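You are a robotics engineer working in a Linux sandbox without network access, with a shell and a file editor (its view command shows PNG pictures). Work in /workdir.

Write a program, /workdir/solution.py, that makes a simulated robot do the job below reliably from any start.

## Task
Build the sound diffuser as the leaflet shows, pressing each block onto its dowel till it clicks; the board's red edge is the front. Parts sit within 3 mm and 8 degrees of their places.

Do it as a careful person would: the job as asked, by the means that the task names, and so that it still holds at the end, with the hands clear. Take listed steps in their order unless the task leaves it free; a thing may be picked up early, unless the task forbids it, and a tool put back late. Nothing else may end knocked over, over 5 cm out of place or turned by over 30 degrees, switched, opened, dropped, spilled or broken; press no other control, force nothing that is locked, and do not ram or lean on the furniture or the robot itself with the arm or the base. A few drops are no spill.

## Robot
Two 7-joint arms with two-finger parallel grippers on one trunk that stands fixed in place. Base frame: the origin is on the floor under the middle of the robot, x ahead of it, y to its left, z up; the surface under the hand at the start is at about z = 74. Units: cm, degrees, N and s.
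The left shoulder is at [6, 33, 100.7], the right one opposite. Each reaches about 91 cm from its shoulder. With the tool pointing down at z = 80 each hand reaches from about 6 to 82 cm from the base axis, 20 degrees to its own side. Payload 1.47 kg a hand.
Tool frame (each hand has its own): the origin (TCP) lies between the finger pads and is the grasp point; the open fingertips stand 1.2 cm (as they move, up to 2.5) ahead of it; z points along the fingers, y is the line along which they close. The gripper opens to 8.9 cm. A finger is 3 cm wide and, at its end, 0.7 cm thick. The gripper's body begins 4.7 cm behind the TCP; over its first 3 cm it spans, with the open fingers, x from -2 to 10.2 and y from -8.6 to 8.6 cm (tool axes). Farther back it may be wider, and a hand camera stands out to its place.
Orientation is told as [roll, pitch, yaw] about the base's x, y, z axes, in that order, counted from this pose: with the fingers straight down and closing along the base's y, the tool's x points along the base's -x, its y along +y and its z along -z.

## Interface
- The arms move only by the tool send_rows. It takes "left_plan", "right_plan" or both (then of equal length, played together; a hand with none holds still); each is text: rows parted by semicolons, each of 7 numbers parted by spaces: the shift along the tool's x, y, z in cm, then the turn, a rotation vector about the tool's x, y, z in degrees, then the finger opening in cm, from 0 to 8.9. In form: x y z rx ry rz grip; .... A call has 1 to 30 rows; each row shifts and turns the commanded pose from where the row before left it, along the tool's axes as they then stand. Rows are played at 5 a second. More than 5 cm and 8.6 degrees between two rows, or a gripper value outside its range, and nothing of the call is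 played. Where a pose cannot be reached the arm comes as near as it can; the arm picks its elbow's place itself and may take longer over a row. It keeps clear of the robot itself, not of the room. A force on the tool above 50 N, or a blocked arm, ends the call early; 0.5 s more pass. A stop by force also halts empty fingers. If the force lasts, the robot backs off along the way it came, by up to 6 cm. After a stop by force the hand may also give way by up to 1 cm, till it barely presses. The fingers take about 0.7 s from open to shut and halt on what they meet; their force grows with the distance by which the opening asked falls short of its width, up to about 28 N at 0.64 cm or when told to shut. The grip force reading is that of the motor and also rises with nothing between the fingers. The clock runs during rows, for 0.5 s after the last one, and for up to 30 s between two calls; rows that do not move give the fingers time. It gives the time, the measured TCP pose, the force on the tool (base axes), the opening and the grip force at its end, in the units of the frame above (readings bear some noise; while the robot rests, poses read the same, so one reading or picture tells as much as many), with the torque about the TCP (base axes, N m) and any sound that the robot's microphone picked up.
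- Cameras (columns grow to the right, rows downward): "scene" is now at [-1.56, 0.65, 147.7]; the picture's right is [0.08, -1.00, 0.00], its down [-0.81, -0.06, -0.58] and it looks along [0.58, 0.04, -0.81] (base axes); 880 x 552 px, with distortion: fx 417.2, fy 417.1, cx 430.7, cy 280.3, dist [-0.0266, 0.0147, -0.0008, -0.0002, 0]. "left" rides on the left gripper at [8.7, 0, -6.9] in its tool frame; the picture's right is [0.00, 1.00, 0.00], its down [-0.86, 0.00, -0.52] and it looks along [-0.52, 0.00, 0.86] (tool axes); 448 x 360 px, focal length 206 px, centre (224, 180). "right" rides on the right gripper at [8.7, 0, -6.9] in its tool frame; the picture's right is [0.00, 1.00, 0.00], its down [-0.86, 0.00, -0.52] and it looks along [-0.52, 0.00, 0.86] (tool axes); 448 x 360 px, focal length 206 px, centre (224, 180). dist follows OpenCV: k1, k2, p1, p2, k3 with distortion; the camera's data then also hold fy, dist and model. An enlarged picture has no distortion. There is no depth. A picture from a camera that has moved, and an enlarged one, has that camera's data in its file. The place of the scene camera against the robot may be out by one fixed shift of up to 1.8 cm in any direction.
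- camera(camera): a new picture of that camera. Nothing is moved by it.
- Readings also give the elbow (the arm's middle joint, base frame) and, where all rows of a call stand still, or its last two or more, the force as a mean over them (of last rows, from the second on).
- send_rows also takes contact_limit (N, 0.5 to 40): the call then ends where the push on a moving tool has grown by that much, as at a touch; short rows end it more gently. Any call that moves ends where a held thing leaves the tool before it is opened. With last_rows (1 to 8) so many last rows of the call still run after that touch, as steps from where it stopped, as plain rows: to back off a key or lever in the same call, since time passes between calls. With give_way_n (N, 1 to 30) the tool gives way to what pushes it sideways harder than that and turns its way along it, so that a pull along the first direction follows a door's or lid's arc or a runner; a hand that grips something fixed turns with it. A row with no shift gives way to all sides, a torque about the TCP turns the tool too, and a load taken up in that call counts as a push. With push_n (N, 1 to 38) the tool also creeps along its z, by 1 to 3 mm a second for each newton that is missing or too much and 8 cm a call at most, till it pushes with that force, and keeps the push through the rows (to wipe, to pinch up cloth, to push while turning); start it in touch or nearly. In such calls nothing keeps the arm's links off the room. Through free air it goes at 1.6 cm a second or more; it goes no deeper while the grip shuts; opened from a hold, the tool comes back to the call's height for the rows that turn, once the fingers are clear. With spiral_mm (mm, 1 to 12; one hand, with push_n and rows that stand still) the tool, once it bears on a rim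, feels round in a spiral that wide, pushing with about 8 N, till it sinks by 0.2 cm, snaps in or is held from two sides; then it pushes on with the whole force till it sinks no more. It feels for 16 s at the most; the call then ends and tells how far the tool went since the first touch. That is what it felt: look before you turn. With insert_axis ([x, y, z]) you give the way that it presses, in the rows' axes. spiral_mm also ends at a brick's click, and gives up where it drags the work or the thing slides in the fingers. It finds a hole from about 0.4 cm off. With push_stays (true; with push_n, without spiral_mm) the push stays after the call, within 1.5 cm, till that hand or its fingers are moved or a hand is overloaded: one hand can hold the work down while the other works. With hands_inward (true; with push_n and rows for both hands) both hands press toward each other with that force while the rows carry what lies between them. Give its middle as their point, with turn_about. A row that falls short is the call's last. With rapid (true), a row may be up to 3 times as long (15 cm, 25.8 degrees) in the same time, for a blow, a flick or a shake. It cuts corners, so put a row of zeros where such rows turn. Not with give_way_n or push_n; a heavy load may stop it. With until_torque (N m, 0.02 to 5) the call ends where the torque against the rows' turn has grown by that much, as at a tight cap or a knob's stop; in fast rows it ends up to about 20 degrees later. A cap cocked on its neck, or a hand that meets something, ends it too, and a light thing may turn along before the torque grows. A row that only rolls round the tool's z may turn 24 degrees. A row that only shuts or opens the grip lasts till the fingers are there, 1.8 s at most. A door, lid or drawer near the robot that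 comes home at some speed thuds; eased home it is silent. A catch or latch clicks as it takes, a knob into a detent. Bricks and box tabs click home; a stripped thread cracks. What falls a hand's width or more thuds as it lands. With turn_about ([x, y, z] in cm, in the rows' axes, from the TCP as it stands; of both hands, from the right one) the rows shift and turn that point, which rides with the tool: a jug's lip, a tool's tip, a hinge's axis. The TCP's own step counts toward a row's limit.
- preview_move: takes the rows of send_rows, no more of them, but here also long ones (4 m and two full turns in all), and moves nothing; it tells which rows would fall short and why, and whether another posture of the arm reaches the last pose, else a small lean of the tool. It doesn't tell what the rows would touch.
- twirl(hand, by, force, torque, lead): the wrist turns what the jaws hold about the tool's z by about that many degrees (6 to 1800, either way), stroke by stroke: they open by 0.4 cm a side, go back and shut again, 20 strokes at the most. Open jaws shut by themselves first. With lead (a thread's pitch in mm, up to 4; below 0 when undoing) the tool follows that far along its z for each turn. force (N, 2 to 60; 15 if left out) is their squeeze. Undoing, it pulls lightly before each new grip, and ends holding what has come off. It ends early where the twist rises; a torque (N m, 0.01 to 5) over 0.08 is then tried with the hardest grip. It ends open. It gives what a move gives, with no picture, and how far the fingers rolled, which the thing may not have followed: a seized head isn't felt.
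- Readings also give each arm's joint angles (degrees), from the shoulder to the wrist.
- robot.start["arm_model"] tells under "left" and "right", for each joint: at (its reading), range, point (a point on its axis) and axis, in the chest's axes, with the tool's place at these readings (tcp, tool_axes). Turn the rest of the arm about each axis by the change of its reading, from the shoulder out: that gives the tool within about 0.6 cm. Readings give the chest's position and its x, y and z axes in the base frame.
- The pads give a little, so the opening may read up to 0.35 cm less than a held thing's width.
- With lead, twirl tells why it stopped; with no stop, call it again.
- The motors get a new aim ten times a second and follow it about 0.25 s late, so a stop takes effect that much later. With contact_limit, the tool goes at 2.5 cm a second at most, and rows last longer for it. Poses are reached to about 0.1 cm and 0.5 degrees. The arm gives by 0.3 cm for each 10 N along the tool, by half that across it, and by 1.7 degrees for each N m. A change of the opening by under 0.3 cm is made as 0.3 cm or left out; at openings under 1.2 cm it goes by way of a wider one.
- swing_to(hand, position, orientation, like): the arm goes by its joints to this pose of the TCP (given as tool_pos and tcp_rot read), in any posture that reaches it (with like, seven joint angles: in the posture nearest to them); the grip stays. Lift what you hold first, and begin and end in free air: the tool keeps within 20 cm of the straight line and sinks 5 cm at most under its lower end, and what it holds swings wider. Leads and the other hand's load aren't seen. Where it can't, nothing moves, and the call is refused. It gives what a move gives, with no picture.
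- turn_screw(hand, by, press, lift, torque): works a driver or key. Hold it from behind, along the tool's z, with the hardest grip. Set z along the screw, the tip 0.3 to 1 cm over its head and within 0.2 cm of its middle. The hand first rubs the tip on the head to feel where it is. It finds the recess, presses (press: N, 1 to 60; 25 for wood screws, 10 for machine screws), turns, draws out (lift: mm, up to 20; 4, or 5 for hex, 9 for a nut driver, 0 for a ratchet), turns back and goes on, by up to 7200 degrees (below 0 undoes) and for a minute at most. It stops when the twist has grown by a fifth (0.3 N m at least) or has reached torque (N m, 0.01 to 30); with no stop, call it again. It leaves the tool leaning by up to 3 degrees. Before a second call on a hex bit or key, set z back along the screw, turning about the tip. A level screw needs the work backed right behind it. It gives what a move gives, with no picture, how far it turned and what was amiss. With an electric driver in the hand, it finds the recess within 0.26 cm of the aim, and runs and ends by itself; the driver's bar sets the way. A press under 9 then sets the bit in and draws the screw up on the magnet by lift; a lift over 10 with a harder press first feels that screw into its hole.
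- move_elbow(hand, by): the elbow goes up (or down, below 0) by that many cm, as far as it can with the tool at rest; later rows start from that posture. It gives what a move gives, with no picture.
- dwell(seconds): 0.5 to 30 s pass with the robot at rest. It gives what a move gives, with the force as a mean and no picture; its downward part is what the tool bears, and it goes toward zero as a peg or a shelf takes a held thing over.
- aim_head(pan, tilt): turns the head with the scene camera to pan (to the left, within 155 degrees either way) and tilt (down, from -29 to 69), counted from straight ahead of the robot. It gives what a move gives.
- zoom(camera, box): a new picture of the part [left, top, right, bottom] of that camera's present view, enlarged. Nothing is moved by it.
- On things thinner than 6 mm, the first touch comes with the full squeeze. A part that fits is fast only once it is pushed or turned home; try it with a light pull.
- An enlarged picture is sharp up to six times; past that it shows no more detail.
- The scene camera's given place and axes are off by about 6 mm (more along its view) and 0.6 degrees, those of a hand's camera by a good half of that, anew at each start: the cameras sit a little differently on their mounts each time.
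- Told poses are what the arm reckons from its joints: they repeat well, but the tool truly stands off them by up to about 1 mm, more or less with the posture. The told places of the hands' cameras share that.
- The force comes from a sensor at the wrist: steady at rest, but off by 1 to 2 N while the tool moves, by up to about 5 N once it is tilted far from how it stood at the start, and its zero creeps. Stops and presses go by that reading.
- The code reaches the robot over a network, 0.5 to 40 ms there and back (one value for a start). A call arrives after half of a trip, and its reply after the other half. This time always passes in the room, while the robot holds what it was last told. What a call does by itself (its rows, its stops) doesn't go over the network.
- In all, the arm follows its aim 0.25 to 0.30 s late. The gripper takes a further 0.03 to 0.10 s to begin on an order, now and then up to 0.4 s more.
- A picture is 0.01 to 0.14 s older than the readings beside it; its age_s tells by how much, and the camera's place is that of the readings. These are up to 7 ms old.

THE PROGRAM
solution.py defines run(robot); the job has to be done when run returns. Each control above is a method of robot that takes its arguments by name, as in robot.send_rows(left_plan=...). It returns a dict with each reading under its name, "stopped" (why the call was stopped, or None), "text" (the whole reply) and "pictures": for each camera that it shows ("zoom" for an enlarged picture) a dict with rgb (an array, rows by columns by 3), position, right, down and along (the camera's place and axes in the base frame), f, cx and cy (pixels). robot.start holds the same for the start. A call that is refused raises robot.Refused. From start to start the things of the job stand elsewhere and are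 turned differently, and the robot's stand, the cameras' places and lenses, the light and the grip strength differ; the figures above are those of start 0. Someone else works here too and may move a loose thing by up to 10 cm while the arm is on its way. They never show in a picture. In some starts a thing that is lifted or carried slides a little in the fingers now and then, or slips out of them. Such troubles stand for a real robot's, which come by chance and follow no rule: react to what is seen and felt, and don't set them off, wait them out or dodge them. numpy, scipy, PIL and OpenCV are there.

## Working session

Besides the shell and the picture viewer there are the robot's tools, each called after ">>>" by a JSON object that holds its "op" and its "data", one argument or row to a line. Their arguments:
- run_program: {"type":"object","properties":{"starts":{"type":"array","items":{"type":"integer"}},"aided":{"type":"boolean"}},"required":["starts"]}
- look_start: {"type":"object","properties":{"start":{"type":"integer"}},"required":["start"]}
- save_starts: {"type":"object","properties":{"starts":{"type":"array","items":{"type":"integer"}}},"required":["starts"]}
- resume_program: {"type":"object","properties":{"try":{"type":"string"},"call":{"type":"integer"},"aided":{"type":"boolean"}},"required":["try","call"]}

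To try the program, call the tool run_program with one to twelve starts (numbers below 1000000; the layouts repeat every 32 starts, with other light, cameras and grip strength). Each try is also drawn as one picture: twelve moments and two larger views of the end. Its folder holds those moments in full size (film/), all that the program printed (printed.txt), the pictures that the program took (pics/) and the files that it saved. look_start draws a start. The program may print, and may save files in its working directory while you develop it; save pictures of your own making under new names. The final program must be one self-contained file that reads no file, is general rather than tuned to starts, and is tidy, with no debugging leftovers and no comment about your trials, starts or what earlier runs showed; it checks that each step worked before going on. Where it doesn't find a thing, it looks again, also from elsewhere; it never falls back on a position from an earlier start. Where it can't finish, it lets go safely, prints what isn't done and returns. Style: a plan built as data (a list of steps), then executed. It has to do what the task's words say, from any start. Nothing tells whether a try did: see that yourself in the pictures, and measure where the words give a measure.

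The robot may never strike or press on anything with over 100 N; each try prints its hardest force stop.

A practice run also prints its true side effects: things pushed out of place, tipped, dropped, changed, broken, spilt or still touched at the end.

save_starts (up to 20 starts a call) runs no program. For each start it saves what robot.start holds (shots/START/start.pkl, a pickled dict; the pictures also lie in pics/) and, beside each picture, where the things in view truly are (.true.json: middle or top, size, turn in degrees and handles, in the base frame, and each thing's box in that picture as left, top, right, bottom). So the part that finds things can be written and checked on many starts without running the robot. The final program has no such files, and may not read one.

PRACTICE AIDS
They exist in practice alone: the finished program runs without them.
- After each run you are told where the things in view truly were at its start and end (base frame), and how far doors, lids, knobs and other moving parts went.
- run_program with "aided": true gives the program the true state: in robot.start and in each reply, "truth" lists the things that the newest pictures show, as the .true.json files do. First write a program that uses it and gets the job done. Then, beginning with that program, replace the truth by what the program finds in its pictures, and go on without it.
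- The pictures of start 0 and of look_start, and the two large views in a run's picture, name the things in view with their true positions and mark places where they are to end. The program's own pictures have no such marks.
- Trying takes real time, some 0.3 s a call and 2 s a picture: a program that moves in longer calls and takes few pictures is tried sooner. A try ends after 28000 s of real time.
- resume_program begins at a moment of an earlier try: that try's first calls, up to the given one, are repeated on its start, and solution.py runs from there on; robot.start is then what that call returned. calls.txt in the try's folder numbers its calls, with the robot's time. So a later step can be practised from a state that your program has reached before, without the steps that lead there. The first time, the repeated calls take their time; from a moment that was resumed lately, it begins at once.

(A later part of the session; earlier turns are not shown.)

```bash
cd /workdir && cat dev/head.py dev/geo.py dev/kit.py dev/room.py dev/plan.py
```

```text
"""Builds the sound diffuser: reads the leaflet, stands the blocks up and presses each onto its dowel.

Lengths are in cm and angles in degrees. Poses are 4x4 matrices in the base frame.
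"""
import copy
import dataclasses
import functools
import itertools
from dataclasses import dataclass

import cv2
import numpy as np
from scipy.spatial.transform import Rotation

TABLE = 74.0
PIXEL_MIDDLE = 0.5

# The kit. A block's z runs from its hole to its top; the board's red edge lies on its -y side.
BLOCK_LENGTH = {"cream": 2.5, "orange": 5.0, "teal": 7.5, "blue": 10.0}
BLOCK_WIDTH = 4.0
COLUMNS, ROWS, PITCH = 5, 4, 4.1
BOARD_HALF = (11.85, 9.8)
PLATE_TOP, RIM_TOP, RIM_WIDTH, DOWEL_TOP = 1.8, 2.4, 1.5, 3.0


class Trouble(Exception):
    """A step did not go as planned; the scene has to be looked at afresh."""


# ---------------------------------------------------------------- geometry

UP = np.array([0.0, 0.0, 1.0])
TOOL_DOWN = np.diag([-1.0, 1.0, -1.0])
CORNERS = np.array(list(itertools.product((-1.0, 1.0), repeat=3)))


def unit(v):
    return v / np.maximum(np.linalg.norm(v, axis=-1, keepdims=True), 1e-9)


def turn(*rotvec):
    return Rotation.from_rotvec(np.array(rotvec, float), degrees=True).as_matrix()


def frame(position=(0, 0, 0), rotation=None):
    pose = np.eye(4)
    pose[:3, 3] = position
    if rotation is not None:
        pose[:3, :3] = rotation
    return pose


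def inverse(pose):
    return frame(-pose[:3, :3].T @ pose[:3, 3], pose[:3, :3].T)


def apply(pose, points):
    return np.asarray(points, float) @ pose[:3, :3].T + pose[:3, 3]


def spread_out(poses, points):
    """The same points under each of many poses."""
    return points @ poses[:, :3, :3].transpose(0, 2, 1) + poses[:, None, :3, 3]


def shifted(pose, by):
    return frame(pose[:3, 3] + by, pose[:3, :3])


def nudged(pose, step):
    """The pose shifted by step[:3] and turned about its own origin by step[3:], in outer axes."""
    return frame(pose[:3, 3] + step[:3], turn(*step[3:]) @ pose[:3, :3])


def apart(a, b):
    """Distance and angle between two poses."""
    angle = Rotation.from_matrix(a[:3, :3].T @ b[:3, :3]).magnitude()
    return np.linalg.norm(a[:3, 3] - b[:3, 3]), np.degrees(angle)


def heading(v):
    return np.degrees(np.arctan2(v[1], v[0]))


@dataclass
class Box:
    pose: np.ndarray
    half: np.ndarray
    bevel: float = 0.1

    @staticmethod
    def between(low, high, bevel=0.1):
        low, high = np.array(low, float), np.array(high, float)
        return Box(frame((low + high) / 2), (high - low) / 2, bevel)

    def moved(self, pose):
        return Box(pose @ self.pose, self.half, self.bevel)

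    def corners(self):
        return apply(self.pose, CORNERS * self.half)

    def distance(self, points):
        over = np.abs((points - self.pose[:3, 3]) @ self.pose[:3, :3]) - self.half
        return np.linalg.norm(np.maximum(over, 0), axis=-1) + np.minimum(over.max(-1), 0)


def hits(poses, half, eye, rays):
    """How many of its lengths each ray goes before it meets a box, for one pose of the box or for many."""
    origin = (eye - poses[..., None, :3, 3]) @ poses[..., :3, :3]
    ways = rays @ poses[..., :3, :3]
    ways = np.where(np.abs(ways) < 1e-9, 1e-9, ways)
    a, b = (-half - origin) / ways, (half - origin) / ways
    enter, leave = np.minimum(a, b).max(-1), np.maximum(a, b).min(-1)
    return np.where((enter < leave) & (leave > 0), enter, np.inf)


def first_hits(boxes, eye, rays):
    return np.min([np.full(len(rays), np.inf)] + [hits(box.pose, box.half, eye, rays) for box in boxes], 0)


def moved(boxes, pose):
    return [box.moved(pose) for box in boxes]


def skin(boxes, spacing):
    """Points spread over the faces of boxes."""
    points = []
    for box in boxes:
        steps = [np.linspace(-1, 1, int(np.ceil(2 * half / spacing)) + 1) for half in box.half]
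        grid = np.array(list(itertools.product(*steps)))
        points.append(apply(box.pose, grid[np.abs(grid).max(1) == 1] * box.half))
    return np.vstack(points)


def surroundings(boxes, margin):
    return np.vstack([Box(box.pose, box.half + margin).corners() for box in boxes])


# ---------------------------------------------------------------- the kit's parts

def block_shape(colour):
    return [Box(frame(), np.array([BLOCK_WIDTH, BLOCK_WIDTH, BLOCK_LENGTH[colour]]) / 2)]


def resting_pose(colour, xy, yaw, lying):
    """A block on the table; a lying one has its top end toward yaw."""
    if lying:
        return frame((*xy, TABLE + BLOCK_WIDTH / 2), turn(0, 0, yaw) @ turn(0, 90, 0))
    return frame((*xy, TABLE + BLOCK_LENGTH[colour] / 2), turn(0, 0, yaw))


@dataclass(eq=False)
class Block:
    colour: str
    pose: np.ndarray
    certainty: float = 0.0
    failures: int = 0
    examined: bool = False

    @property
    def length(self):
        return BLOCK_LENGTH[self.colour]

    @property
    def centre(self):
        return self.pose[:3, 3]

    @property
    def up(self):
        """That axis of the block which points most nearly upward."""
        axis = self.pose[:3, np.abs(self.pose[2, :3]).argmax()]
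        return axis * np.sign(axis[2])

    @property
    def perched(self):
        """Whether it rests or leans on something other than the table."""
        return self.up[2] < 0.99 or self.boxes()[0].corners()[:, 2].min() > TABLE + 0.8

    @property
    def upright(self):
        return self.pose[2, 2] > 0.97

    def boxes(self):
        return moved(block_shape(self.colour), self.pose)

    def settle(self):
        """Puts the pose exactly flat on the table."""
        self.pose = nudged(self.pose, np.array([0, 0, 0, *np.degrees(np.cross(self.up, UP))]))
        self.pose[2, 3] += TABLE - self.boxes()[0].corners()[:, 2].min()

    def weigh(self, evidence):
        """Adds evidence that the hole is where the pose says; turns the pose round if it is not."""
        self.certainty += evidence
        if self.certainty < 0:
            self.pose = self.pose @ frame(rotation=turn(180, 0, 0))
            self.certainty = -self.certainty


def rim_bars():
    a, b = BOARD_HALF
    c, d = a - RIM_WIDTH, b - RIM_WIDTH
    spans = [(-a, -b, a, -d), (-a, d, a, b), (-a, -d, -c, d), (c, -d, a, d)]
    return [Box.between((x0, y0, PLATE_TOP), (x1, y1, RIM_TOP)) for x0, y0, x1, y1 in spans]


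RIM = rim_bars()
PLATE = Box.between((-BOARD_HALF[0], -BOARD_HALF[1], 0), (*BOARD_HALF, PLATE_TOP))
CELLS = list(itertools.product(range(COLUMNS), range(ROWS)))


def cell_xy(cell):
    """Columns count from the left and rows from the front."""
    return PITCH * (np.array(cell) - ((COLUMNS - 1) / 2, (ROWS - 1) / 2))


def seat(cell, colour):
    return frame((*cell_xy(cell), PLATE_TOP + BLOCK_LENGTH[colour] / 2))


def seated_boxes(placed):
    return [box for cell, colour in placed.items() for box in moved(block_shape(colour), seat(cell, colour))]


DOWELS = [Box.between((*(cell_xy(c) - 0.4), PLATE_TOP), (*(cell_xy(c) + 0.4), DOWEL_TOP)) for c in CELLS]


# ---------------------------------------------------------------- what stands in the way

GRID, GRID_CORNER, GRID_SHAPE = 0.25, np.array([0.0, -100.0]), (800, 520)
GRID_XY = np.dstack(np.meshgrid(np.arange(GRID_SHAPE[1]), np.arange(GRID_SHAPE[0]))) * GRID + GRID_CORNER
MARGINS = (0.25, 0.5, 1.0, 1.75)


def on_grid(image, points):
    column = np.clip((points[..., 0] - GRID_CORNER[0]) / GRID + 0.5, 0, GRID_SHAPE[1] - 1).astype(np.intp)
    row = np.clip((points[..., 1] - GRID_CORNER[1]) / GRID + 0.5, 0, GRID_SHAPE[0] - 1).astype(np.intp)
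    return image[row, column]


def depth_inside(mask):
    """For each grid cell, its distance from the nearest cell outside the mask."""
    return cv2.distanceTransform(mask.astype(np.uint8), cv2.DIST_L2, 5) * GRID


class Terrain:
    """The height over the table of whatever stands on it; a hand above it may go straight up and down."""

    def __init__(self, ground, boxes, top=None):
        heights = np.zeros(GRID_SHAPE, np.float32)
        for corners in sorted((box.corners() for box in boxes), key=lambda c: c[:, 2].max()):
            hull = cv2.convexHull(((corners[:, :2] - GRID_CORNER) / GRID).astype(np.float32))[:, 0]
            fill(heights, hull, float(corners[:, 2].max() - TABLE))
        self.heights, self.top = np.maximum(heights, ground), top
        self.swollen = {}

    def overlap(self, points, margin):
        """How far each set of points would have to rise to keep the margin."""
        if margin not in self.swollen:
            size = 2 * round(margin / GRID) + 1
            grown = cv2.dilate(self.heights, cv2.getStructuringElement(cv2.MORPH_ELLIPSE, (size, size)))
            self.swollen[margin] = TABLE + np.where(grown > 0, grown + margin, 0.3)
        return (on_grid(self.swollen[margin], points) - points[..., 2]).max(-1)

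    def room(self, points):
        """The widest margin that each set of points keeps, or zero."""
        room, left = np.zeros(len(points)), np.arange(len(points))
        for margin in MARGINS:
            left = left[self.overlap(points[left], margin) <= 0]
            room[left] = margin
        return room


def leaflet_box(view, corners):
    """The leaflet as a thin box: its foot rests on the table and its sides are parallel."""
    top_left, top_right, right, left = on_plane(view, corners, TABLE) - view.eye
    along = unit(right - left)
    rise = np.cross(np.cross(left, top_left), np.cross(right, top_right))
    rise = unit(rise - along * (rise @ along)) * np.sign(rise[2])
    normal = np.cross(along, rise)
    height = max((ray * (left @ normal) / (ray @ normal) - left) @ rise for ray in (top_left, top_right))
    pose = frame(view.eye + (left + right + height * rise) / 2, np.stack([along, rise, normal], 1))
    return Box(pose, np.array([np.linalg.norm(right - left), height, 0.4]) / 2)


def leaflet_heights(leaflet):
    """A ramp up the leaflet's face, and its full height for a little way behind it."""
    offset = GRID_XY - leaflet.pose[:2, 3]
    normal, top = leaflet.pose[:3, 2], leaflet.corners()[:, 2].max() - TABLE
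    ramp = leaflet.pose[2, 3] - TABLE + (0.4 - offset @ normal[:2]) / max(normal[2], 0.02)
    near = (np.abs(offset @ leaflet.pose[:2, 0]) < leaflet.half[0] + 0.5) & (offset @ normal[:2] > -15)
    return (np.clip(ramp, 0, top) * near).astype(np.float32)


def table_top(view, masks, known):
    """Each grid cell's distance inside the table's outline; negative outside."""
    uv = view.project(np.dstack([GRID_XY, np.full(GRID_SHAPE, TABLE)]))
    bare = (masks["table"] | silhouettes(view, known, 0.5)).astype(np.float32)
    bare = (sample(bare, uv) > 0.5) & view.inside(uv) & (GRID_XY[..., 0] > 30)
    top = np.zeros(GRID_SHAPE, np.uint8)
    fill(top, cv2.convexHull(patches(opened(bare, 17), 1)[0].astype(np.float32))[:, 0], 1)
    return depth_inside(top) - depth_inside(1 - top)


def clutter_heights(view, masks, known, top):
    """The most that unknown things on the table can measure in height, given what they hide of it."""
    strange = opened(closed(~masks["table"] & ~silhouettes(view, known, 0.7), 3), 5)
    angles, ranges = np.radians(np.arange(-80, 80, 0.2)), np.arange(20, 220, 0.5)
    ways = np.stack([np.cos(angles), np.sin(angles), 0 * angles], 1)
    points = np.array([*view.eye[:2], TABLE]) + ways[:, None] * ranges[:, None]
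    blocked = sample(strange.astype(np.float32), view.project(points)) > 0.5
    blocked &= np.maximum.accumulate(~blocked & (on_grid(top, points) > 0), 1)
    ends = np.minimum.accumulate(np.where(blocked, 1e3, ranges)[:, ::-1], 1)[:, ::-1]
    heights = np.minimum((view.eye[2] - TABLE) * (1 - ranges / ends), 26).astype(np.float32)
    x, y = np.moveaxis(GRID_XY - view.eye[:2], 2, 0)
    places = np.dstack([(np.hypot(x, y) - ranges[0]) / 0.5, np.degrees(np.arctan2(y, x) - angles[0]) / 0.2])
    return sample(heights, places) * (top > 2)


def keep_out_heights(top):
    """The robot's own trunk, and the unknown room from a little way past the table's ends."""
    x, y = np.moveaxis(GRID_XY, 2, 0)
    ends = y[(top > 0) & (x < 80)]
    walls = (y > max(ends.max() + 12, 64)) | (y < min(ends.min() - 12, -64))
    return (150 * walls + 36 * ((x < 15) & (np.abs(y) < 24))).astype(np.float32)


# ---------------------------------------------------------------- choosing grasps, places and ways

HOVER, LEAD_IN = 7.0, 3.5
TABLE_MIDDLE = np.array([55.0, 0.0, TABLE])
QUARTERS = [frame(rotation=turn(0, 0, angle)) for angle in (0, 90, 180, 270)]
SEAT_TILTS = (0, 12, -12, 24, -24, 35, -35, 45, -45)
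SEAT_DEPTHS = {2.9: 0.0, 2.0: 0.15, 1.5: 0.5}  # how deep the fingers take a block, and what that costs


@dataclass
class Move:
    """One block carried by one arm. hold and approach are poses of the tool in the block's frame."""
    arm: Arm
    block: Block
    hold: np.ndarray
    approach: np.ndarray
    width: float
    opening: float
    cost: float
    goal: np.ndarray = None
    cell: tuple = None
    caution: float = 1.0

    @property
    def can_stand(self):
        """Whether the hand stays above the table when the block stands on its hole."""
        return self.hold[2, 2] < -0.2 and abs(self.hold[2, 1]) < 0.4


def pinch(top, width, tilt, depth, offset=0.0):
    """The tool closing along y on a body whose top is so high over its middle; tilt raises the camera."""
    rotation, slant = turn(0, tilt, 0) @ TOOL_DOWN, np.sin(np.radians(tilt))
    tip = np.array([offset - 1.4 * slant, 0, top - depth + 1.5 * abs(slant)])
    return frame(tip - fingertip(width) * rotation[:, 2], rotation)


def raised(poses, height):
    result = np.array(poses)
    result[..., 2, 3] += height
    return result


def appraise(arm, terrain, poses, gap, hover=HOVER):
    """What it costs to bring the hand down to each pose; infinite where it cannot be done."""
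    cost = np.full(len(poses), np.inf)
    fingers, housing = hand_points(round(gap, 1))
    left = np.flatnonzero(np.linalg.norm(poses[:, :3, 3] - arm.chain.shoulder, axis=1) < 92)
    finger_room = terrain.room(spread_out(poses[left], fingers))
    housing_room = terrain.room(spread_out(raised(poses[left], -0.6), housing))
    free = (finger_room > 0) & (housing_room >= 0.5)
    if free.any():
        left = left[free]
        joints, low = arm.chain.solve(poses[left])
        above, high = arm.chain.solve(raised(poses[left], hover), joints)
        clear = terrain.overlap(raised_points(arm.chain.link_points(joints), -1.0), MARGINS[-1]) <= 0
        price = 0.2 / finger_room[free] + 0.7 / housing_room[free] + np.maximum(strain(joints), strain(above))
        cost[left] = np.where(low & high & clear & (np.abs(joints - above).max(1) < 60), price, np.inf)
    return cost


def raised_points(points, height):
    return points + np.multiply.outer(height, UP)[..., None, :]


def upright_frames(block):
    """The block's four frames that have z up, each with its half sizes along x, y and z."""
    half, z = block_shape(block.colour)[0].half, np.round(block.up @ block.pose[:3, :3])
    x = np.roll(np.abs(z), 1)
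    frames = [frame(rotation=np.stack([x, np.cross(z, x), z], 1)) @ quarter for quarter in QUARTERS]
< truncated lines 396-405 >
...ts = (0, -0.45 * (long - 2), 0.45 * (long - 2)) if long > 3 else (0, -0.8, 0.8)
        deepest = min(2 * high - 0.8, 3.2)
        depths = {deepest, min(deepest, 2.1), 1.3} if block.perched else {deepest}
        for tilt, offset, lean, spare, depth in itertools.product(range(-60, 61, 15), offsets, leans, (1.7, 1.0), depths):
            tool = pinch(high, 2 * wide, tilt, depth - abs(lean) / 22, offset)
            if Box(frame(), np.array([long, wide, high])).distance(apply(tool, hand_points(4.0)[1])).min() < 0.5:
                continue
            cost = (abs(tilt) / 120 + abs(offset) / 5 + abs(lean) / 8 + (1.7 - spare) + 0.5 * (deepest - depth)
                    + 0.5 * (abs(2 * wide - BLOCK_WIDTH) > 0.1))
            grasps.append((local @ tool, local @ frame(rotation=turn(lean, 0, 0)) @ tool, 2 * wide,
                           spare + abs(lean) / 20, cost))
    return grasps


class Planner:
    """Chooses the next move of a block, given the scene as it is known."""

    def __init__(self, scene, caution):
        self.scene, self.caution = scene, caution
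        self.terrains = {}

    def terrain(self, without=None):
        if without not in self.terrains:
            self.terrains[without] = self.scene.terrain(without, self.caution)
        return self.terrains[without]

    def doubt(self, block, count):
        """After failures, chance leads to other ways than the one that failed."""
        return self.scene.chance.random(count) * min(block.failures, 3) * 0.6

    def seatings(self, colour, cell):
        """The best pose of the tool that seats a block, with its cost, for each arm, tilt and depth."""
        place, length = self.scene.board @ seat(cell, colour), BLOCK_LENGTH[colour]
        kinds = [(tilt, depth) for tilt in SEAT_TILTS for depth in SEAT_DEPTHS if depth < length - 0.7]
        poses = np.array([place @ quarter @ pinch(length / 2, BLOCK_WIDTH, *kind) for kind in kinds for quarter in QUARTERS])
        found = {}
        for arm in self.scene.arms:
            costs = appraise(arm, self.terrain(), poses, BLOCK_WIDTH + 1, length + 1.5).reshape(-1, 4)
            for (tilt, depth), cost, choice in zip(kinds, costs, poses.reshape(-1, 4, 4, 4)):
                if cost.min() < np.inf:
                    found[arm, tilt, depth] = (cost.min() + abs(tilt) / 30 + SEAT_DEPTHS[depth], choice[cost.argmin()])
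        limit = min((cost for cost, _ in found.values()), default=0) + 1.0 / self.caution
        return {kind: found[kind] for kind in found if found[kind][0] < limit}

    def insertion(self, block, cell, seatings, terrain):
        """The best way to take an upright block straight to its dowel, or None."""
        moves = []
        for arm, spare in itertools.product(self.scene.arms, (1.7, 1.0)):
            options = [(quarter @ pinch(block.length / 2, BLOCK_WIDTH, tilt, depth), *seatings[arm, tilt, depth])
                       for user, tilt, depth in seatings if user is arm for quarter in QUARTERS]
            if options:
                holds = np.array([hold for hold, _, _ in options])
                costs = appraise(arm, terrain, block.pose @ holds, BLOCK_WIDTH + spare) + self.doubt(block, len(holds))
                moves += [Move(arm, block, hold, hold, BLOCK_WIDTH, BLOCK_WIDTH + spare, cost + price + 1.7 - spare,
                               tool @ inverse(hold), cell, self.caution)
                          for cost, (hold, price, tool) in zip(costs, options) if cost < np.inf]
        return min(moves, key=lambda move: move.cost, default=None)

    def pickups(self, block, leans=(0,)):
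        """The ways to take a block that can be done, the best first."""
        grasps, moves = carrying_grasps(block, leans), []
        for opening in sorted({min(width + spare, 8.9) for _, _, width, spare, _ in grasps}):
            alike = [grasp for grasp in grasps if min(grasp[2] + grasp[3], 8.9) == opening]
            poses = block.pose @ np.array([approach for _, approach, *_ in alike])
            for arm in self.scene.arms:
                costs = appraise(arm, self.terrain(block), poses, opening) + self.doubt(block, len(poses))
                if block.perched:
                    costs += appraise(arm, self.terrain(block), frame(LEAD_IN * block.up) @ poses, opening)
                moves += [Move(arm, block, hold, approach, width, opening, cost + price)
                          for cost, (hold, approach, width, _, price) in zip(costs, alike) if cost < np.inf]
        return sorted(moves, key=lambda move: move.cost)

    def spots(self, move, takers, avoid):
        """Free places on the table, each with a cost, that the arm and one of the takers reach."""
        terrain = self.terrain(move.block)
        xy = GRID_XY[::6, ::6].reshape(-1, 2)
        free = on_grid(depth_inside(terrain.heights == 0), xy)
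        reach = np.linalg.norm(xy - move.arm.chain.shoulder[:2], axis=1)
        handy = np.min([np.abs(np.linalg.norm(xy - arm.chain.shoulder[:2], axis=1) - 52) for arm in takers], 0)
        cost = (0.2 * np.maximum(11 - free, 0) + 0.015 * np.linalg.norm(xy - move.block.centre[:2], axis=1)
                + 0.1 * np.maximum(handy - 8, 0) + 0.1 * np.maximum(np.abs(reach - 55) - 12, 0))
        good = (free > 4.8) & (on_grid(self.scene.top, xy) > 6) & (handy < 17) & (reach > 34) & (reach < 80)
        for place in avoid:
            good &= np.linalg.norm(xy - place[:2], axis=1) > 14
        chosen = []
        for k in np.flatnonzero(good)[np.argsort(cost[good])]:
            if len(chosen) < 20 and all(np.linalg.norm(xy[k] - other) > 4 for other, _ in chosen):
                chosen.append((xy[k], cost[k]))
        return chosen

    def rests(self, move, lying, takers, avoid):
        """The move with goals on the table: the best one for each way that the block may be turned."""
        colour, spots = move.block.colour, self.spots(move, takers, avoid)
        if not spots:
            return []
        turns = np.array([resting_pose(colour, (0, 0), yaw, lying) @ quarter
                          for yaw in range(0, 360, 30) for quarter in QUARTERS[:4 if lying else 1]])
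        upward = (turns @ move.hold)[:, 2]
        turns = turns[(upward[:, 2] < -0.2) & (np.abs(upward[:, 1]) < 0.4)]
        if not len(turns):
            return []
        goals = np.concatenate([frame((*xy, 0)) @ turns for xy, _ in spots])
        tools, terrain = goals @ move.hold, self.terrain(move.block)
        costs = appraise(move.arm, terrain, tools, min(move.width + 1.5, 8.9)) + 2 * (1 + tools[:, 2, 2])
        costs += np.repeat([cost for _, cost in spots], len(turns)) + self.doubt(move.block, len(costs))
        costs[terrain.overlap(spread_out(raised(goals, 0.4), skin(block_shape(colour), 2.0)), 1.0) > 0] = np.inf
        best = costs.reshape(len(spots), -1).argmin(0) * len(turns) + np.arange(len(turns))
        return [dataclasses.replace(move, goal=goals[k], cell=None, cost=move.cost + costs[k], caution=self.caution)
                for k in best if costs[k] < np.inf]

    def relocations(self, block, lying, takers=None, avoid=(), leans=(0,)):
        """Moves that leave the block standing or lying at a handy place, the best first."""
        moves, tried, fruitful = [], [], 0
        for pickup in self.pickups(block, leans):
            if fruitful < 4 and not any(pickup.arm is arm and np.allclose(pickup.hold, hold) for arm, hold in tried):
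                tried.append((pickup.arm, pickup.hold))
                if lying or pickup.can_stand:
                    found = self.rests(pickup, lying, takers or [pickup.arm], avoid)
                    moves += found
                    fruitful += bool(found)
        return sorted(moves, key=lambda move: move.cost)

    def staging(self, block, cell, seatings):
        """The best way to stand a block where it can be taken to its dowel, or None."""
        takers = list(dict.fromkeys(arm for arm, _, _ in seatings))
        return with_sequel(self.relocations(block, False, takers),
                           lambda later: self.insertion(later, cell, seatings, self.terrain(block)))

    def fetching(self, block, avoid=()):
        """A move that stands the block at a free and handy place, or lays it so that it can be stood; or None."""
        def standing(later):
            self.terrains[later] = self.terrain(block)
            return next(iter(self.relocations(later, False)), None)

        move = next(iter(self.relocations(block, False, avoid=avoid)), None)
        for leans in ((0,), (12, -12, 22, -22)):
            move = move or with_sequel(self.relocations(block, True, avoid=avoid, leans=leans), standing)
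        return move

    def next_move(self, colour, cell):
        """The next move toward filling the cell, or None. Perched blocks are brought to the table first."""
        for block in self.scene.blocks:
            if block.perched:
                return self.fetching(block)
        seatings = self.seatings(colour, cell)
        blocks = sorted((block for block in self.scene.blocks if block.colour == colour),
                        key=lambda block: (block.failures, block.centre[0]))
        if not seatings:
            return None
        direct = [self.insertion(block, cell, seatings, self.terrain(block)) for block in blocks if block.upright]
        if any(direct):
            return min(filter(None, direct), key=lambda move: move.cost + move.block.failures)
        stagings = (self.staging(block, cell, seatings) for block in blocks)
        fetchings = (self.fetching(block) for block in blocks if not block.upright)
        return next(filter(None, itertools.chain(stagings, fetchings)), None)

    def clearing(self, colour, cell):
        """A move that takes another block away from those of this colour or from the cell, or None."""
        places = [block.centre for block in self.scene.blocks if block.colour == colour]
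        places = places if self.seatings(colour, cell) else [(self.scene.board @ seat(cell, colour))[:3, 3]]
        near = [(min(np.linalg.norm(block.centre - place) for place in places), block) for block in self.scene.blocks]
        blocks = [block for distance, block in sorted(near, key=lambda pair: pair[0]) if 0 < distance < 20]
        return next(filter(None, (self.fetching(block, places) for block in blocks)), None)


def with_sequel(moves, sequel):
    """Of the first few moves after which the work can go on, the cheapest with its sequel; or None."""
    rated = []
    for move in moves[:24]:
        following = len(rated) < 4 and sequel(Block(move.block.colour, move.goal))
        if following:
            rated.append((move.cost + following.cost, move))
    return min(rated, key=lambda pair: pair[0])[1] if rated else None


def viewpoints(arm, terrain, target, distance):
    """Poses of the tool from which its camera looks at the target, the easiest first."""
    outward = heading(target - arm.chain.shoulder)
    sight = arm.mount[:3, :3] @ unit(np.array([0, -0.2, 1]))
    poses = []
    for tilt, spin in itertools.product((-15, 0, 15, 30, 45), range(0, 360, 30)):
        rotation = turn(0, 0, outward) @ turn(0, -tilt, 0) @ turn(0, 0, spin) @ TOOL_DOWN
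        poses.append(frame(target - rotation @ (arm.mount[:3, 3] + distance * sight), rotation))
    poses = np.array([pose for pose in poses if (pose[:3, :3] @ sight)[2] < -0.6])
    costs = appraise(arm, terrain, raised(poses, -3.0), arm.grip, 4.0)
    return [poses[k] for k in np.argsort(costs) if costs[k] < 2.5]


def far_apart(poses, count, distance):
    """The first of the poses, and those that lie farthest from the ones chosen before."""
    chosen = poses[:1]
    while len(chosen) < min(count, len(poses)):
        chosen.append(max(poses, key=lambda pose: min(distance(pose, other) for other in chosen)))
    return chosen


def outer_points(arm):
    """Points on the hand and on what it holds, in the tool's frame."""
    points = list(hand_points(round(arm.gap, 1)))
    if arm.held:
        points.append(apply(inverse(arm.held.hold), skin(block_shape(arm.held.block.colour), 1.5)))
    return np.vstack(points)


def above(arm, terrain, pose, least):
    """The pose raised by at least so much, and so far that the hand is well clear of everything."""
    needed = terrain.overlap(apply(pose, outer_points(arm)), MARGINS[-1])
    return raised(pose, max(least, needed))


def route(arm, terrain, goal):
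    """Postures by which the arm swings to the goal clear of everything, or None. A load stays over the table."""
    chain, points = arm.chain, outer_points(arm)

    def ladder(pose, joints):
        inward = (chain.shoulder - pose[:3, 3]) * (1, 1, 0)
        shifts = [height * (UP + 0.4 * unit(inward) * (np.linalg.norm(inward) > 60)) for height in (5, 11, 18, 26)]
        shifts += [12 * UP + length * unit((TABLE_MIDDLE - pose[:3, 3]) * (1, 1, 0)) for length in (10, 20)]
        postures, reached = chain.solve(np.array([shifted(pose, by) for by in shifts]), [joints] * len(shifts))
        return [[]] + [[posture] for posture in postures[reached]]

    def price(postures):
        path = np.vstack([np.linspace(a, b, int(np.abs(b - a).max() / 1.5) + 2) for a, b in itertools.pairwise(postures)])
        poses = chain.forward(path)[0]
        from_ends = np.min([np.linalg.norm(poses[:, :2, 3] - poses[k, :2, 3], axis=1) for k in (0, -1)], 0)
        lowered = raised(poses, -np.minimum(0.3 * from_ends, 2.5))
        if max(terrain.overlap(parts, 1.0).max() for parts in (spread_out(lowered, points), chain.link_points(path))) > 0:
            return np.inf
        inside = on_grid(terrain.top, poses[:, :3, 3]) if arm.held else np.zeros(1)
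        return max(0, min(inside[0], inside[-1], 7) - inside.min() - 1)

    best, found = np.inf, []
    for near in (None, [arm.joints]):
        (end,), (reached,) = chain.solve(goal[None], near)
        ups, downs = (ladder(arm.pose, arm.joints), ladder(goal, end)) if reached else ([], [])
        for i, j in sorted(itertools.product(range(len(ups)), range(len(downs))), key=sum):
            postures = [arm.joints, *ups[i], *downs[j], end]
            cost = price(postures) + 0.3 * (i + j) if best > 0.3 * (i + j) else np.inf
            if cost < best:
                best, found = cost, postures
        if found:
            return [posture for a, b in itertools.pairwise(found) for posture in short_swings(chain, a, b)]
    return None


def short_swings(chain, start, end):
    """The swing cut into pieces that keep near their straight lines."""
    path = chain.forward(np.linspace(start, end, 9))[0][:, :3, 3]
    stray = np.linalg.norm(path - np.linspace(path[0], path[-1], 9), axis=1).max()
    if stray < 12 and path[:, 2].min() > path[[0, -1], 2].min() - 3 and np.abs(end - start).max() < 150:
        return [end]
    return short_swings(chain, start, (start + end) / 2) + short_swings(chain, (start + end) / 2, end)
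```

```bash
cd /workdir && cat dev/act.py
```

```text
# ---------------------------------------------------------------- actions

SEARCH_SPOTS = [np.array([x, y, TABLE]) for x in (72, 46) for y in (15, 45, -15, -45)]


def rise(arm, terrain, least=0.0):
    """Lifts the hand straight up until it is clear of everything."""
    height = above(arm, terrain, arm.aim, least)[2, 3] - arm.aim[2, 3]
    if height > 0.05:
        arm.glide(raised(arm.aim, min(height + 0.3, 16)))


def withdraw(arm, terrain):
    """Draws the hand, turned as it is, to the open space in front of its shoulder."""
    home = frame(arm.chain.shoulder + (42, 0, 0), arm.aim[:3, :3])
    line = np.linspace(arm.aim, home, 30)
    height = np.clip(terrain.overlap(spread_out(line, outer_points(arm)), MARGINS[-1]).max(), 0, 15)
    arm.glide(raised(arm.aim, height), raised(home, height), contact_limit=10)


def travel(arm, terrain, goal):
    rise(arm, terrain)
    postures = route(arm, terrain, goal)
    if postures is None:
        withdraw(arm, terrain)
        postures = route(arm, terrain, goal)
        log("   !! withdrew", postures is not None)  #D
    if postures is None:
        raise Trouble(f"the {arm.name} arm has no free way")
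    for posture in postures[:-1]:
        arm.swing(arm.chain.forward(posture[None])[0][0], posture)
    arm.swing(goal, postures[-1])


def parking(arm):
    side = np.sign(arm.chain.shoulder[1])
    return frame(arm.chain.shoulder + (26, 18 * side, 10), turn(0, 0, 180 + 35 * side) @ TOOL_DOWN)


def park(scene, but=None, lift=0.0):
    """Takes the hands up and aside, out of the head's view of the table."""
    for arm in scene.arms:
        if arm is not but and apart(arm.pose, parking(arm))[0] > 1:
            terrain = scene.terrain(caution=0.7)
            rise(arm, terrain, lift)
            travel(arm, terrain, parking(arm))


def take_stock(scene, board=None):
    """Learns the whole scene anew; board is its pose where a hand's camera has measured it."""
    def look():
        scene.find_board(board)
        scene.read_leaflet()
        scene.blocks, scene.top = [], None
        scene.survey()

    park(scene)
    scene.persist(look)


def sight_board(scene, arm, views):
    """Measures the board in a hand's pictures; the first one is whole, in case it must be searched."""
    others, before = scene.loose_boxes() + arm.held.block.boxes(), scene.board
    for search in (False, True):
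        start = before
        if search:
            start = spot_board(views[0], paint_masks(views[0], arm.grey), scene.placed, before[:2, 3], 14)
        pose, share, count = fit_board(views, start, scene.placed, (1, 1, 0.1, 0.1, 0.1, 3), (0.6, 0.35, 0.2, 0.12),
                                       others, 16 if search else 1)
        log(f"  sight board share {share:.2f} n {count} moved {(inverse(scene.board) @ pose)[:3, 3]} {apart(pose, scene.board)[1]:.2f}")  #D
        if share > (0.45 if search else 0.52) and count > 40:
            if apart(pose, before)[0] > 2:
                raise Trouble("the board has been moved")
            scene.board = pose
            return
    raise Trouble("the hand's camera does not find the board")


def calibrate(scene, arm):
    """Finds how the hand's camera sits, from views of the board taken from several sides."""
    park(scene, but=arm)
    terrain = scene.terrain()
    chosen = far_apart(viewpoints(arm, terrain, scene.board[:3, 3] + 2 * UP, 25), 5, lambda a, b: apart(a, b)[1])
    if not chosen:
        raise Trouble(f"the {arm.name} hand has no view of the board")
    arm.fix, views = np.eye(4), []
    for pose in sorted(chosen, key=lambda pose: arm.chain.solve(pose[None])[0][0, 6]):
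        travel(arm, terrain, pose)
        arm.rest()
        if not views:
            view = arm.whole()
            arm.grey = table_colour(view)
            start = spot_board(view, paint_masks(view, arm.grey), scene.placed, scene.board[:2, 3], 14)
        views.append(arm.close_up(surroundings([PLATE.moved(start)], 2)))

    def model(x):
        return [(view.told @ nudged(frame(), x[:6]), nudged(start, x[6:])) for view in views]

    sightings = [(view, RIM + seated_boxes(scene.placed), [PLATE.moved(start)] + scene.loose_boxes()) for view in views]
    x, share, _ = fit_widely(sightings, model, (0.4, 0.4, 0.8, 0.4, 0.4, 0.4, 1.2, 1.2, 0.12, 0.1, 0.1, 2),
                             (1.2, 0.9, 0.6, 0.4, 0.25, 0.15, 0.12), 30)
    log(f"calib {arm.name} {x[:6]} board {nudged(start, x[6:])[:3, 3]} yaw {heading(nudged(start, x[6:])[:3, 0]):.2f} share {share:.2f}")  #D
    if share < 0.55:
        raise Trouble(f"the {arm.name} hand's views of the board do not agree")
    arm.fix = nudged(frame(), x[:6])
    take_stock(scene, nudged(start, x[6:]))


def take(scene, move):
    """Looks at the block from close by, grips it and lifts it."""
    arm, block = move.arm, move.block
    park(scene, but=arm)
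    terrain = scene.terrain(caution=move.caution)
    arm.set_grip(move.opening)
    entry = shifted(block.pose @ move.approach, LEAD_IN * block.up)
    travel(arm, terrain, above(arm, terrain, entry, HOVER - LEAD_IN))
    sight_block(scene, arm, block)
    goal = block.pose @ move.approach
    entry = shifted(goal, LEAD_IN * block.up)
    arm.glide(raised(entry, arm.aim[2, 3] - entry[2, 3]))
    if not arm.glide(entry, goal, step=0.5, contact_limit=5) and apart(arm.pose, goal)[0] > 0.4:
        raise Trouble(f"the fingers met something on the way to the {block.colour} block")
    arm.set_grip(0)
    if not -0.5 < arm.gap - move.width < 1.3:
        raise Trouble(f"the fingers missed the {block.colour} block")
    if not arm.glide(raised(arm.aim, 1.5), step=0.5, contact_limit=8):
        raise Trouble(f"the {block.colour} block does not come up")
    scene.blocks.remove(block)
    arm.held = move
    arm.glide(raised(arm.aim, 1.5))
    check_grip(arm)


def sight_block(scene, arm, block):
    """Measures a block from the hand above it."""
    view, others, planned = arm.close_up(surroundings(block.boxes(), 2.5)), scene.boxes(block), block.pose
    pose, share, count = fit_body([view], block_shape(block.colour), block.pose, (1, 1, 0.1, 0.3, 0.3, 8),
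                                  (1.0, 0.6, 0.35, 0.2, 0.12), others)
    log(f"  sight block share {share:.2f} n {count} moved {pose[:3, 3] - block.centre} {apart(pose, block.pose)[1]:.1f}")  #D
    painted = paint_cover(view, paint_masks(view, arm.grey), Block(block.colour, pose), others)[1]
    if share < (0.45 if painted > 0.85 or block.failures else 0.7) or count < 15:
        scene.distrust(block)
        raise Trouble(f"the {block.colour} block is not where it was")
    block.pose = pose
    judge_hole(view, block, others, 3)
    if apart(block.pose, planned)[1] > 20:
        raise Trouble(f"the {block.colour} block's hole is at its other end")


def check_grip(arm):
    if abs(arm.gap - arm.held.width) > 0.5:
        raise Trouble(f"the {arm.held.block.colour} block is not square between the fingers")


def sight_hold(arm):
    """Measures how the block sits between the fingers, and gives back the picture."""
    check_grip(arm)
    move, colour = arm.held, arm.held.block.colour
    expected = inverse(move.hold)
    view = arm.close_up(surroundings(moved(block_shape(colour), arm.pose @ expected), 2))
    now, then = (-tool[2, :3] * (1, 0, 1) for tool in (arm.pose, move.block.pose @ move.hold))
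    downs = unit(np.array([now] if now @ then > 0.94 else [now, now + then, then]))
    held = fit_held(view, paint_masks(view, arm.grey)[colour], colour, arm.pose, expected, downs)
    dump("hold", colour, arm.name, arm.pose, arm.gap, expected, held, downs)  #D
    log(f"  sight hold share {float(held is not expected)} n 0 moved {held[:3, 3] - expected[:3, 3]} {Rotation.from_matrix(held[:3, :3] @ expected[:3, :3].T).as_rotvec(degrees=True)} down {downs[0]}")  #D
    move.hold, move.block.pose = inverse(held), arm.pose @ held
    return view


def check_room(arm, terrain, goal):
    """Makes sure that the hand still fits in where the latest measures send it."""
    points = apply(goal, np.vstack(hand_points(round(arm.gap, 1))))
    if terrain.overlap(points, 0) > 0.1 or not arm.chain.solve(goal[None], [arm.joints])[1][0]:
        raise Trouble(f"the {arm.held.block.colour} block has shifted too far in the fingers")


def let_go(arm, spare):
    arm.set_grip(arm.held.width + spare)
    arm.held = None


def set_down(scene, move):
    """Carries the block to its place on the table and lets go once the table bears it."""
    arm, terrain = move.arm, scene.terrain(caution=move.caution)
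    travel(arm, terrain, above(arm, terrain, move.goal @ move.hold, 2.5))
    sight_hold(arm)
    goal = move.goal @ move.hold
    check_room(arm, terrain, goal)
    arm.glide(raised(goal, arm.aim[2, 3] - goal[2, 3]))
    if arm.glide(raised(goal, 0.5), step=0.5, contact_limit=5):
        arm.glide(raised(goal, -0.5), step=0.12, contact_limit=2.5)
    check_grip(arm)
    log(f"  set down at {arm.pose[:3, 3] - goal[:3, 3]} F {arm.force}")  #D
    if arm.pose[2, 3] > goal[2, 3] + 0.5:
        raise Trouble("something is in the way on the table")
    let_go(arm, 1.5)
    move.block.pose = move.goal
    scene.blocks.append(move.block)
    rise(arm, scene.terrain(caution=move.caution))


def bearing(arm, pose, force, point):
    """The pose to command so that the tool stays at this pose while it presses straight down at the point."""
    return nudged(pose, -arm.chain.give(arm.joints, force * UP, point))


def coax(arm, seated, foot):
    """Circles under a light push until the block slips past the edge that it stands on."""
    height = arm.pose[2, 3] - seated[2, 3]
    middle = raised(seated, height)
    for radius in (0.06, 0.12, 0.19, 0.27):
        ring = [shifted(middle, turn(0, 0, angle) @ (radius, 0, 0)) for angle in range(0, 360, 45)]
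        arm.glide(*(bearing(arm, pose, 4.5, foot + height * UP) for pose in ring + [middle]))
        log(f"   coax r {radius} at {arm.pose[:3, 3] - seated[:3, 3]} F {arm.force}")  #D
        if arm.pose[2, 3] < middle[2, 3] - 0.18:
            return True
    return False


def lower_onto_dowel(arm, seated, foot, entry):
    """Lowers the block between its neighbours and over the dowel; tells whether it reached the board."""
    dowel = DOWEL_TOP - PLATE_TOP
    heights = np.concatenate([np.arange(entry + 0.3, entry - 0.5, -0.15), np.arange(entry - 0.6, dowel + 0.3, -0.45),
                              np.arange(min(dowel + 0.2, entry - 0.6), -0.35, -0.15)])
    for _ in range(6):
        below = heights[heights < arm.aim[2, 3] - seated[2, 3]]
        arm.glide(*(raised(seated, height) for height in below), contact_limit=3.5)
        check_grip(arm)
        log(f"   lowered to {arm.pose[:3, 3] - seated[:3, 3]} entry {entry:.1f} F {arm.force} T {arm.torque} {str(arm.stopped)[:50]}")  #D
        if arm.pose[2, 3] < seated[2, 3] + 0.25:
            return True
        if not coax(arm, seated, foot):
            return False
        seated = shifted(seated, (arm.pose[:3, 3] - seated[:3, 3]) * (1, 1, 0))
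    return False


def push(arm, point, forces):
    """Presses straight down at the point, harder and harder, until it clicks; then eases off."""
    clicks, contact = arm.clicks, arm.pose
    for force in forces:
        contact = raised(contact, min(arm.pose[2, 3] - contact[2, 3], 0))
        arrived = arm.glide(bearing(arm, contact, force, point), step=0.4, still=1)
        log(f"   push {force} at {arm.pose[:3, 3] - contact[:3, 3]} z {arm.pose[2, 3]:.2f} F {arm.force} clicks {arm.clicks - clicks}")  #D
        if arm.clicks > clicks or not arrived:
            break
    arm.glide(raised(contact, min(arm.pose[2, 3] - contact[2, 3], 0) + 0.05), step=0.8)


def insert(scene, move):
    """Sets the block on its dowel and presses it until it clicks."""
    arm, block, cell = move.arm, move.block, move.cell
    place, terrain, clicks = inverse(scene.board) @ move.goal, scene.terrain(caution=move.caution), arm.clicks
    entry = max([DOWEL_TOP - PLATE_TOP] + [BLOCK_LENGTH[colour] for other, colour in scene.placed.items()
                                           if np.abs(np.subtract(other, cell)).max() == 1])
    travel(arm, terrain, above(arm, terrain, move.goal @ move.hold, entry + 2))
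    for _ in range(3):
        for _ in range(3):
            arm.rest()
            sight_board(scene, arm, [arm.whole(), sight_hold(arm)])
            seated = scene.board @ place @ move.hold
            check_room(arm, scene.terrain(caution=0.3), seated)
            distance, angle = apart(raised(seated, entry + 0.4), arm.pose)
            arm.glide(raised(seated, max(arm.aim[2, 3] - seated[2, 3], entry + 0.4)))
            arm.glide(raised(seated, entry + 0.4), step=0.5, contact_limit=5)
            if distance < 0.3 and angle < 1.5:
                break
        foot = apply(scene.board @ place, (0, 0, -block.length / 2))
        if lower_onto_dowel(arm, seated, foot, entry):
            break
        arm.glide(raised(arm.pose, seated[2, 3] + entry + 1.0 - arm.pose[2, 3]), step=0.8)
    else:
        raise Trouble(f"the {block.colour} block does not go onto its dowel")
    push(arm, foot, (6, 10))
    block.pose = arm.pose @ inverse(move.hold)
    let_go(arm, 1.0)
    if arm.clicks == clicks:
        scene.blocks.append(block)
        press(scene, arm, block)
        scene.blocks.remove(block)
    scene.placed[cell] = block.colour
    rise(arm, scene.terrain(caution=move.caution))


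def press(scene, arm, block):
    """Presses a block home with the shut fingertips."""
    top, clicks = apply(block.pose, (0, 0, block.length / 2)), arm.clicks
    rotation = arm.aim[:3, :3]
    slant = rotation[2, 0]
    tip = np.array([-1.5 * np.clip(slant / 0.06, -1, 1), 0, fingertip(0)])
    contact = frame(top - rotation @ tip, rotation)
    arm.glide(raised(arm.aim, contact[2, 3] + 1.0 - arm.aim[2, 3]), step=1.5)
    arm.set_grip(0)
    arm.glide(raised(contact, 0.6))
    arm.glide(raised(contact, -0.6), step=0.15, contact_limit=3)
    log(f"   tips at {arm.pose[:3, 3] - contact[:3, 3]}")  #D
    push(arm, top, range(12, 47, 4))
    if arm.clicks == clicks:
        raise Trouble(f"the {block.colour} block does not click")


def put_aside(scene, arm):
    """Stands or lays the block that the hand holds on a free part of the table."""
    move = arm.held
    move.width = min((BLOCK_WIDTH, move.block.length), key=lambda width: abs(width - arm.gap))
    sight_hold(arm)
    planner = Planner(scene, 0.7)
    moves = [option for lying in (False, True) for option in planner.rests(move, lying, [arm], [arm.pose[:3, 3]])]
    if not moves:
        raise Trouble(f"there is no place to put the {move.block.colour} block")
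    arm.held = min(moves, key=lambda option: option.cost - option.goal[2, 2])
    set_down(scene, arm.held)


def lay_down_by_touch(scene, arm):
    """Lowers a block, however it sits in the fingers, until it touches a free part of the table, and lets go."""
    planner, terrain = Planner(scene, 0.7), scene.terrain(caution=0.7)
    poses = np.array([frame((*xy, TABLE + 3), turn(0, 0, yaw) @ TOOL_DOWN)
                      for xy, _ in planner.spots(arm.held, [arm], ())[:6] for yaw in range(0, 360, 45)])
    if not len(poses):
        raise Trouble("there is no free place on the table")
    goal = poses[(appraise(arm, terrain, poses, 7.0) + 0.3 * scene.chance.random(len(poses))).argmin()]
    travel(arm, terrain, above(arm, terrain, goal, 11))
    arm.glide(goal, step=0.3, contact_limit=4)
    arm.set_grip(arm.gap + 2.5)
    arm.held = None


def recover(scene):
    """Frees the hands and takes them aside, high over whatever may have fallen."""
    for arm in scene.arms:
        if arm.held:
            rise(arm, scene.terrain(caution=0.7), 1.0)
            arm.rest()
            if arm.gap > 2:
                try:
                    put_aside(scene, arm)
                except Trouble as trouble:  #D
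                    log("Trouble aside", trouble)  #D
                #F except Trouble:
                    rise(arm, scene.terrain(caution=0.7), 1.0)
                    arm.rest()
            if arm.held and arm.gap > 2:
                lay_down_by_touch(scene, arm)
            arm.held = None
        elif arm.grip < arm.gap - 1:
            arm.set_grip(arm.gap + 1)
    park(scene, lift=8)


def look_round(scene):
    park(scene)
    scene.persist(scene.survey)
    for block in scene.blocks:
        if not block.examined:
            scene.examine(scene.head, block, 1)
            block.examined = True


def wary_terrain(scene, place, colour):
    """The terrain, with room for a block that may lie anyhow about the place."""
    heights = scene.terrain().heights
    top = heights[np.linalg.norm(GRID_XY - place[:2], axis=2) < 7].max(initial=0) + min(BLOCK_LENGTH[colour], 6) + 1
    return scene.terrain(more=[Box.between((*(place[:2] - 7), TABLE), (*(place[:2] + 7), TABLE + min(top, 18)))])


def look_by_hand(scene, colour, place, count):
    """Takes a hand's camera to up to so many sides of a place, and yields its arm at each."""
    terrain = wary_terrain(scene, place, colour)
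    for arm in scene.nearest_arms(place):
        options = viewpoints(arm, terrain, np.array([*place[:2], TABLE + 5]), 31)
        if options:
            park(scene, but=arm)
            eye = arm.mount[:3, 3]
            for pose in far_apart(options, count, lambda a, b: np.linalg.norm(apply(a, eye) - apply(b, eye))):
                travel(arm, terrain, pose)
                yield arm
            rise(arm, terrain, 5)
            return


def measure_stray(scene, colour, place):
    """Looks at a patch of the colour from several sides, and notes the block that it turns out to be."""
    region = frame(place) @ frame((0, 0, 2))
    sights = [scene.sight(arm, arm.close_up(apply(region, 10 * CORNERS)), colour)
              for arm in look_by_hand(scene, colour, place, 3)]
    middle = stray_middle(sights, place) if sights else None
    log(f"  stray? {colour} at {place} views {len(sights)} middle {middle}")  #D
    if middle is not None:
        known = scene.boxes()
        block = fit_stray(sights, colour, middle, known, Terrain(0, known).heights, scene.chance)
        if block:
            if not block.perched:
                block.settle()
            for view, _, _ in sights:
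                judge_hole(view, block, known, 1)
            scene.blocks.append(block)


def search(scene, colour):
    """Looks for a block that the survey has missed: in the head's views, on the board, then all over the table."""
    spots = [scene.board[:3, 3]] + ([] if any(block.colour == colour for block in scene.blocks) else SEARCH_SPOTS)
    glances = ((arm, arm.whole()) for spot in spots for arm in look_by_hand(scene, colour, spot, 1))
    for camera, view in itertools.chain(((scene.head, view) for view in scene.views), glances):
        places = stray_places(view, scene.sight(camera, view, colour)[2])
        for place in [place for place in places if on_grid(scene.top, place) > -2][:2]:
            count = len(scene.blocks)
            measure_stray(scene, colour, place)
            if len(scene.blocks) > count:
                return


def inspect_hole(scene, block):
    """Shows one end of a block to a hand's camera."""
    terrain = scene.terrain()
    for arm in scene.nearest_arms(block.centre):
        for pose in viewpoints(arm, terrain, block.centre, 24):
            if abs(unit((pose @ arm.mount)[:3, 3] - block.centre) @ block.pose[:3, 2]) > 0.55:
                park(scene, but=arm)
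                travel(arm, terrain, pose)
                scene.examine(arm, block, 3)
                return


def carry_out(scene, move):
    log_move(move)  #D
    try:
        for action in (take, insert if move.cell else set_down):
            action(scene, move)
    except Trouble:
        move.block.failures += 1
        if move.block.failures % 3 == 0 and move.block in scene.blocks:
            scene.distrust(move.block)
        raise


def fill_cell(scene, colour, cell):
    checkpoint(scene)  #D
    look_round(scene)
    if scene.missing(colour):
        search(scene, colour)
    for block in scene.blocks:
        if block.colour == colour and not block.certainty and not block.perched:
            inspect_hole(scene, block)
    for _ in range(6):
        move = None
        for caution in (1.0, 0.4):
            move = move or Planner(scene, caution).next_move(colour, cell)
        move = move or Planner(scene, 0.4).clearing(colour, cell)
        if not move:
            raise Trouble(f"no {colour} block can be brought to its dowel")
        carry_out(scene, move)
        if cell in scene.placed:
            return
    raise Trouble(f"no {colour} block has reached its dowel")


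def check_work(scene):
    """Makes sure that each cell which the head can see shows the leaflet's colour."""
    look_round(scene)
    view = scene.head.close_up(surroundings(scene.board_boxes(), 2))
    masks = paint_masks(view, scene.head.grey)
    for cell, colour in scene.pattern.items():
        others = moved(seated_boxes({key: scene.pattern[key] for key in scene.pattern if key != cell}), scene.board)
        shown, painted = paint_cover(view, masks, Block(colour, scene.board @ seat(cell, colour)), others)
        log(f"  check {cell} {colour} {shown:.2f} {painted:.2f}")  #D
        if shown > 0.3 and painted < 0.3:
            raise Trouble(f"column {cell[0] + 1}, row {cell[1] + 1} does not show a {colour} block")


# ---------------------------------------------------------------- the plan

@dataclass
class Step:
    words: str
    action: object
    arguments: tuple = ()
    attempts: int = 4


def preparation(scene):
    return [Step("find the board and read the leaflet", take_stock),
            *(Step(f"calibrate the {arm.name} hand's camera", calibrate, (arm,)) for arm in scene.arms)]


def assembly(scene):
    """The leaflet's order is from the shortest blocks to the tallest; of each kind the farthest goes first."""
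    steps = []
    for colour in BLOCK_LENGTH:
        cells = [cell for cell in scene.pattern if scene.pattern[cell] == colour and cell not in scene.placed]
        for cell in sorted(cells, key=lambda cell: -(scene.board @ seat(cell, colour))[0, 3]):
            steps.append(Step(f"press a {colour} block on in column {cell[0] + 1}, row {cell[1] + 1} from the front",
                              fill_cell, (colour, cell), 10))
    return steps + [Step("take the hands clear and compare the work with the leaflet", check_work)]


def execute(scene, steps):
    """Does the steps in their order, and gives back those that are left undone."""
    for index, step in enumerate(steps):
        log(f"== {step.words}")  #D
        for attempt in range(step.attempts):
            try:
                if attempt:
                    recover(scene)
                step.action(scene, *step.arguments)
                break
            except Exception as trouble:
                log_error(trouble)  #D
                print(f"Trouble with '{step.words}': {trouble}.")
        else:
            return steps[index:]
    return []


def run(robot):
    scene = Scene(robot)
    restore(scene)  #D
    undone = execute(scene, preparation(scene)) or execute(scene, assembly(scene))
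    if undone:
        undone += execute(scene, [Step("let go and take the hands clear", recover)])
    for step in undone:
        print(f"Not done: {step.words}.")
    finish(scene)  #D
```

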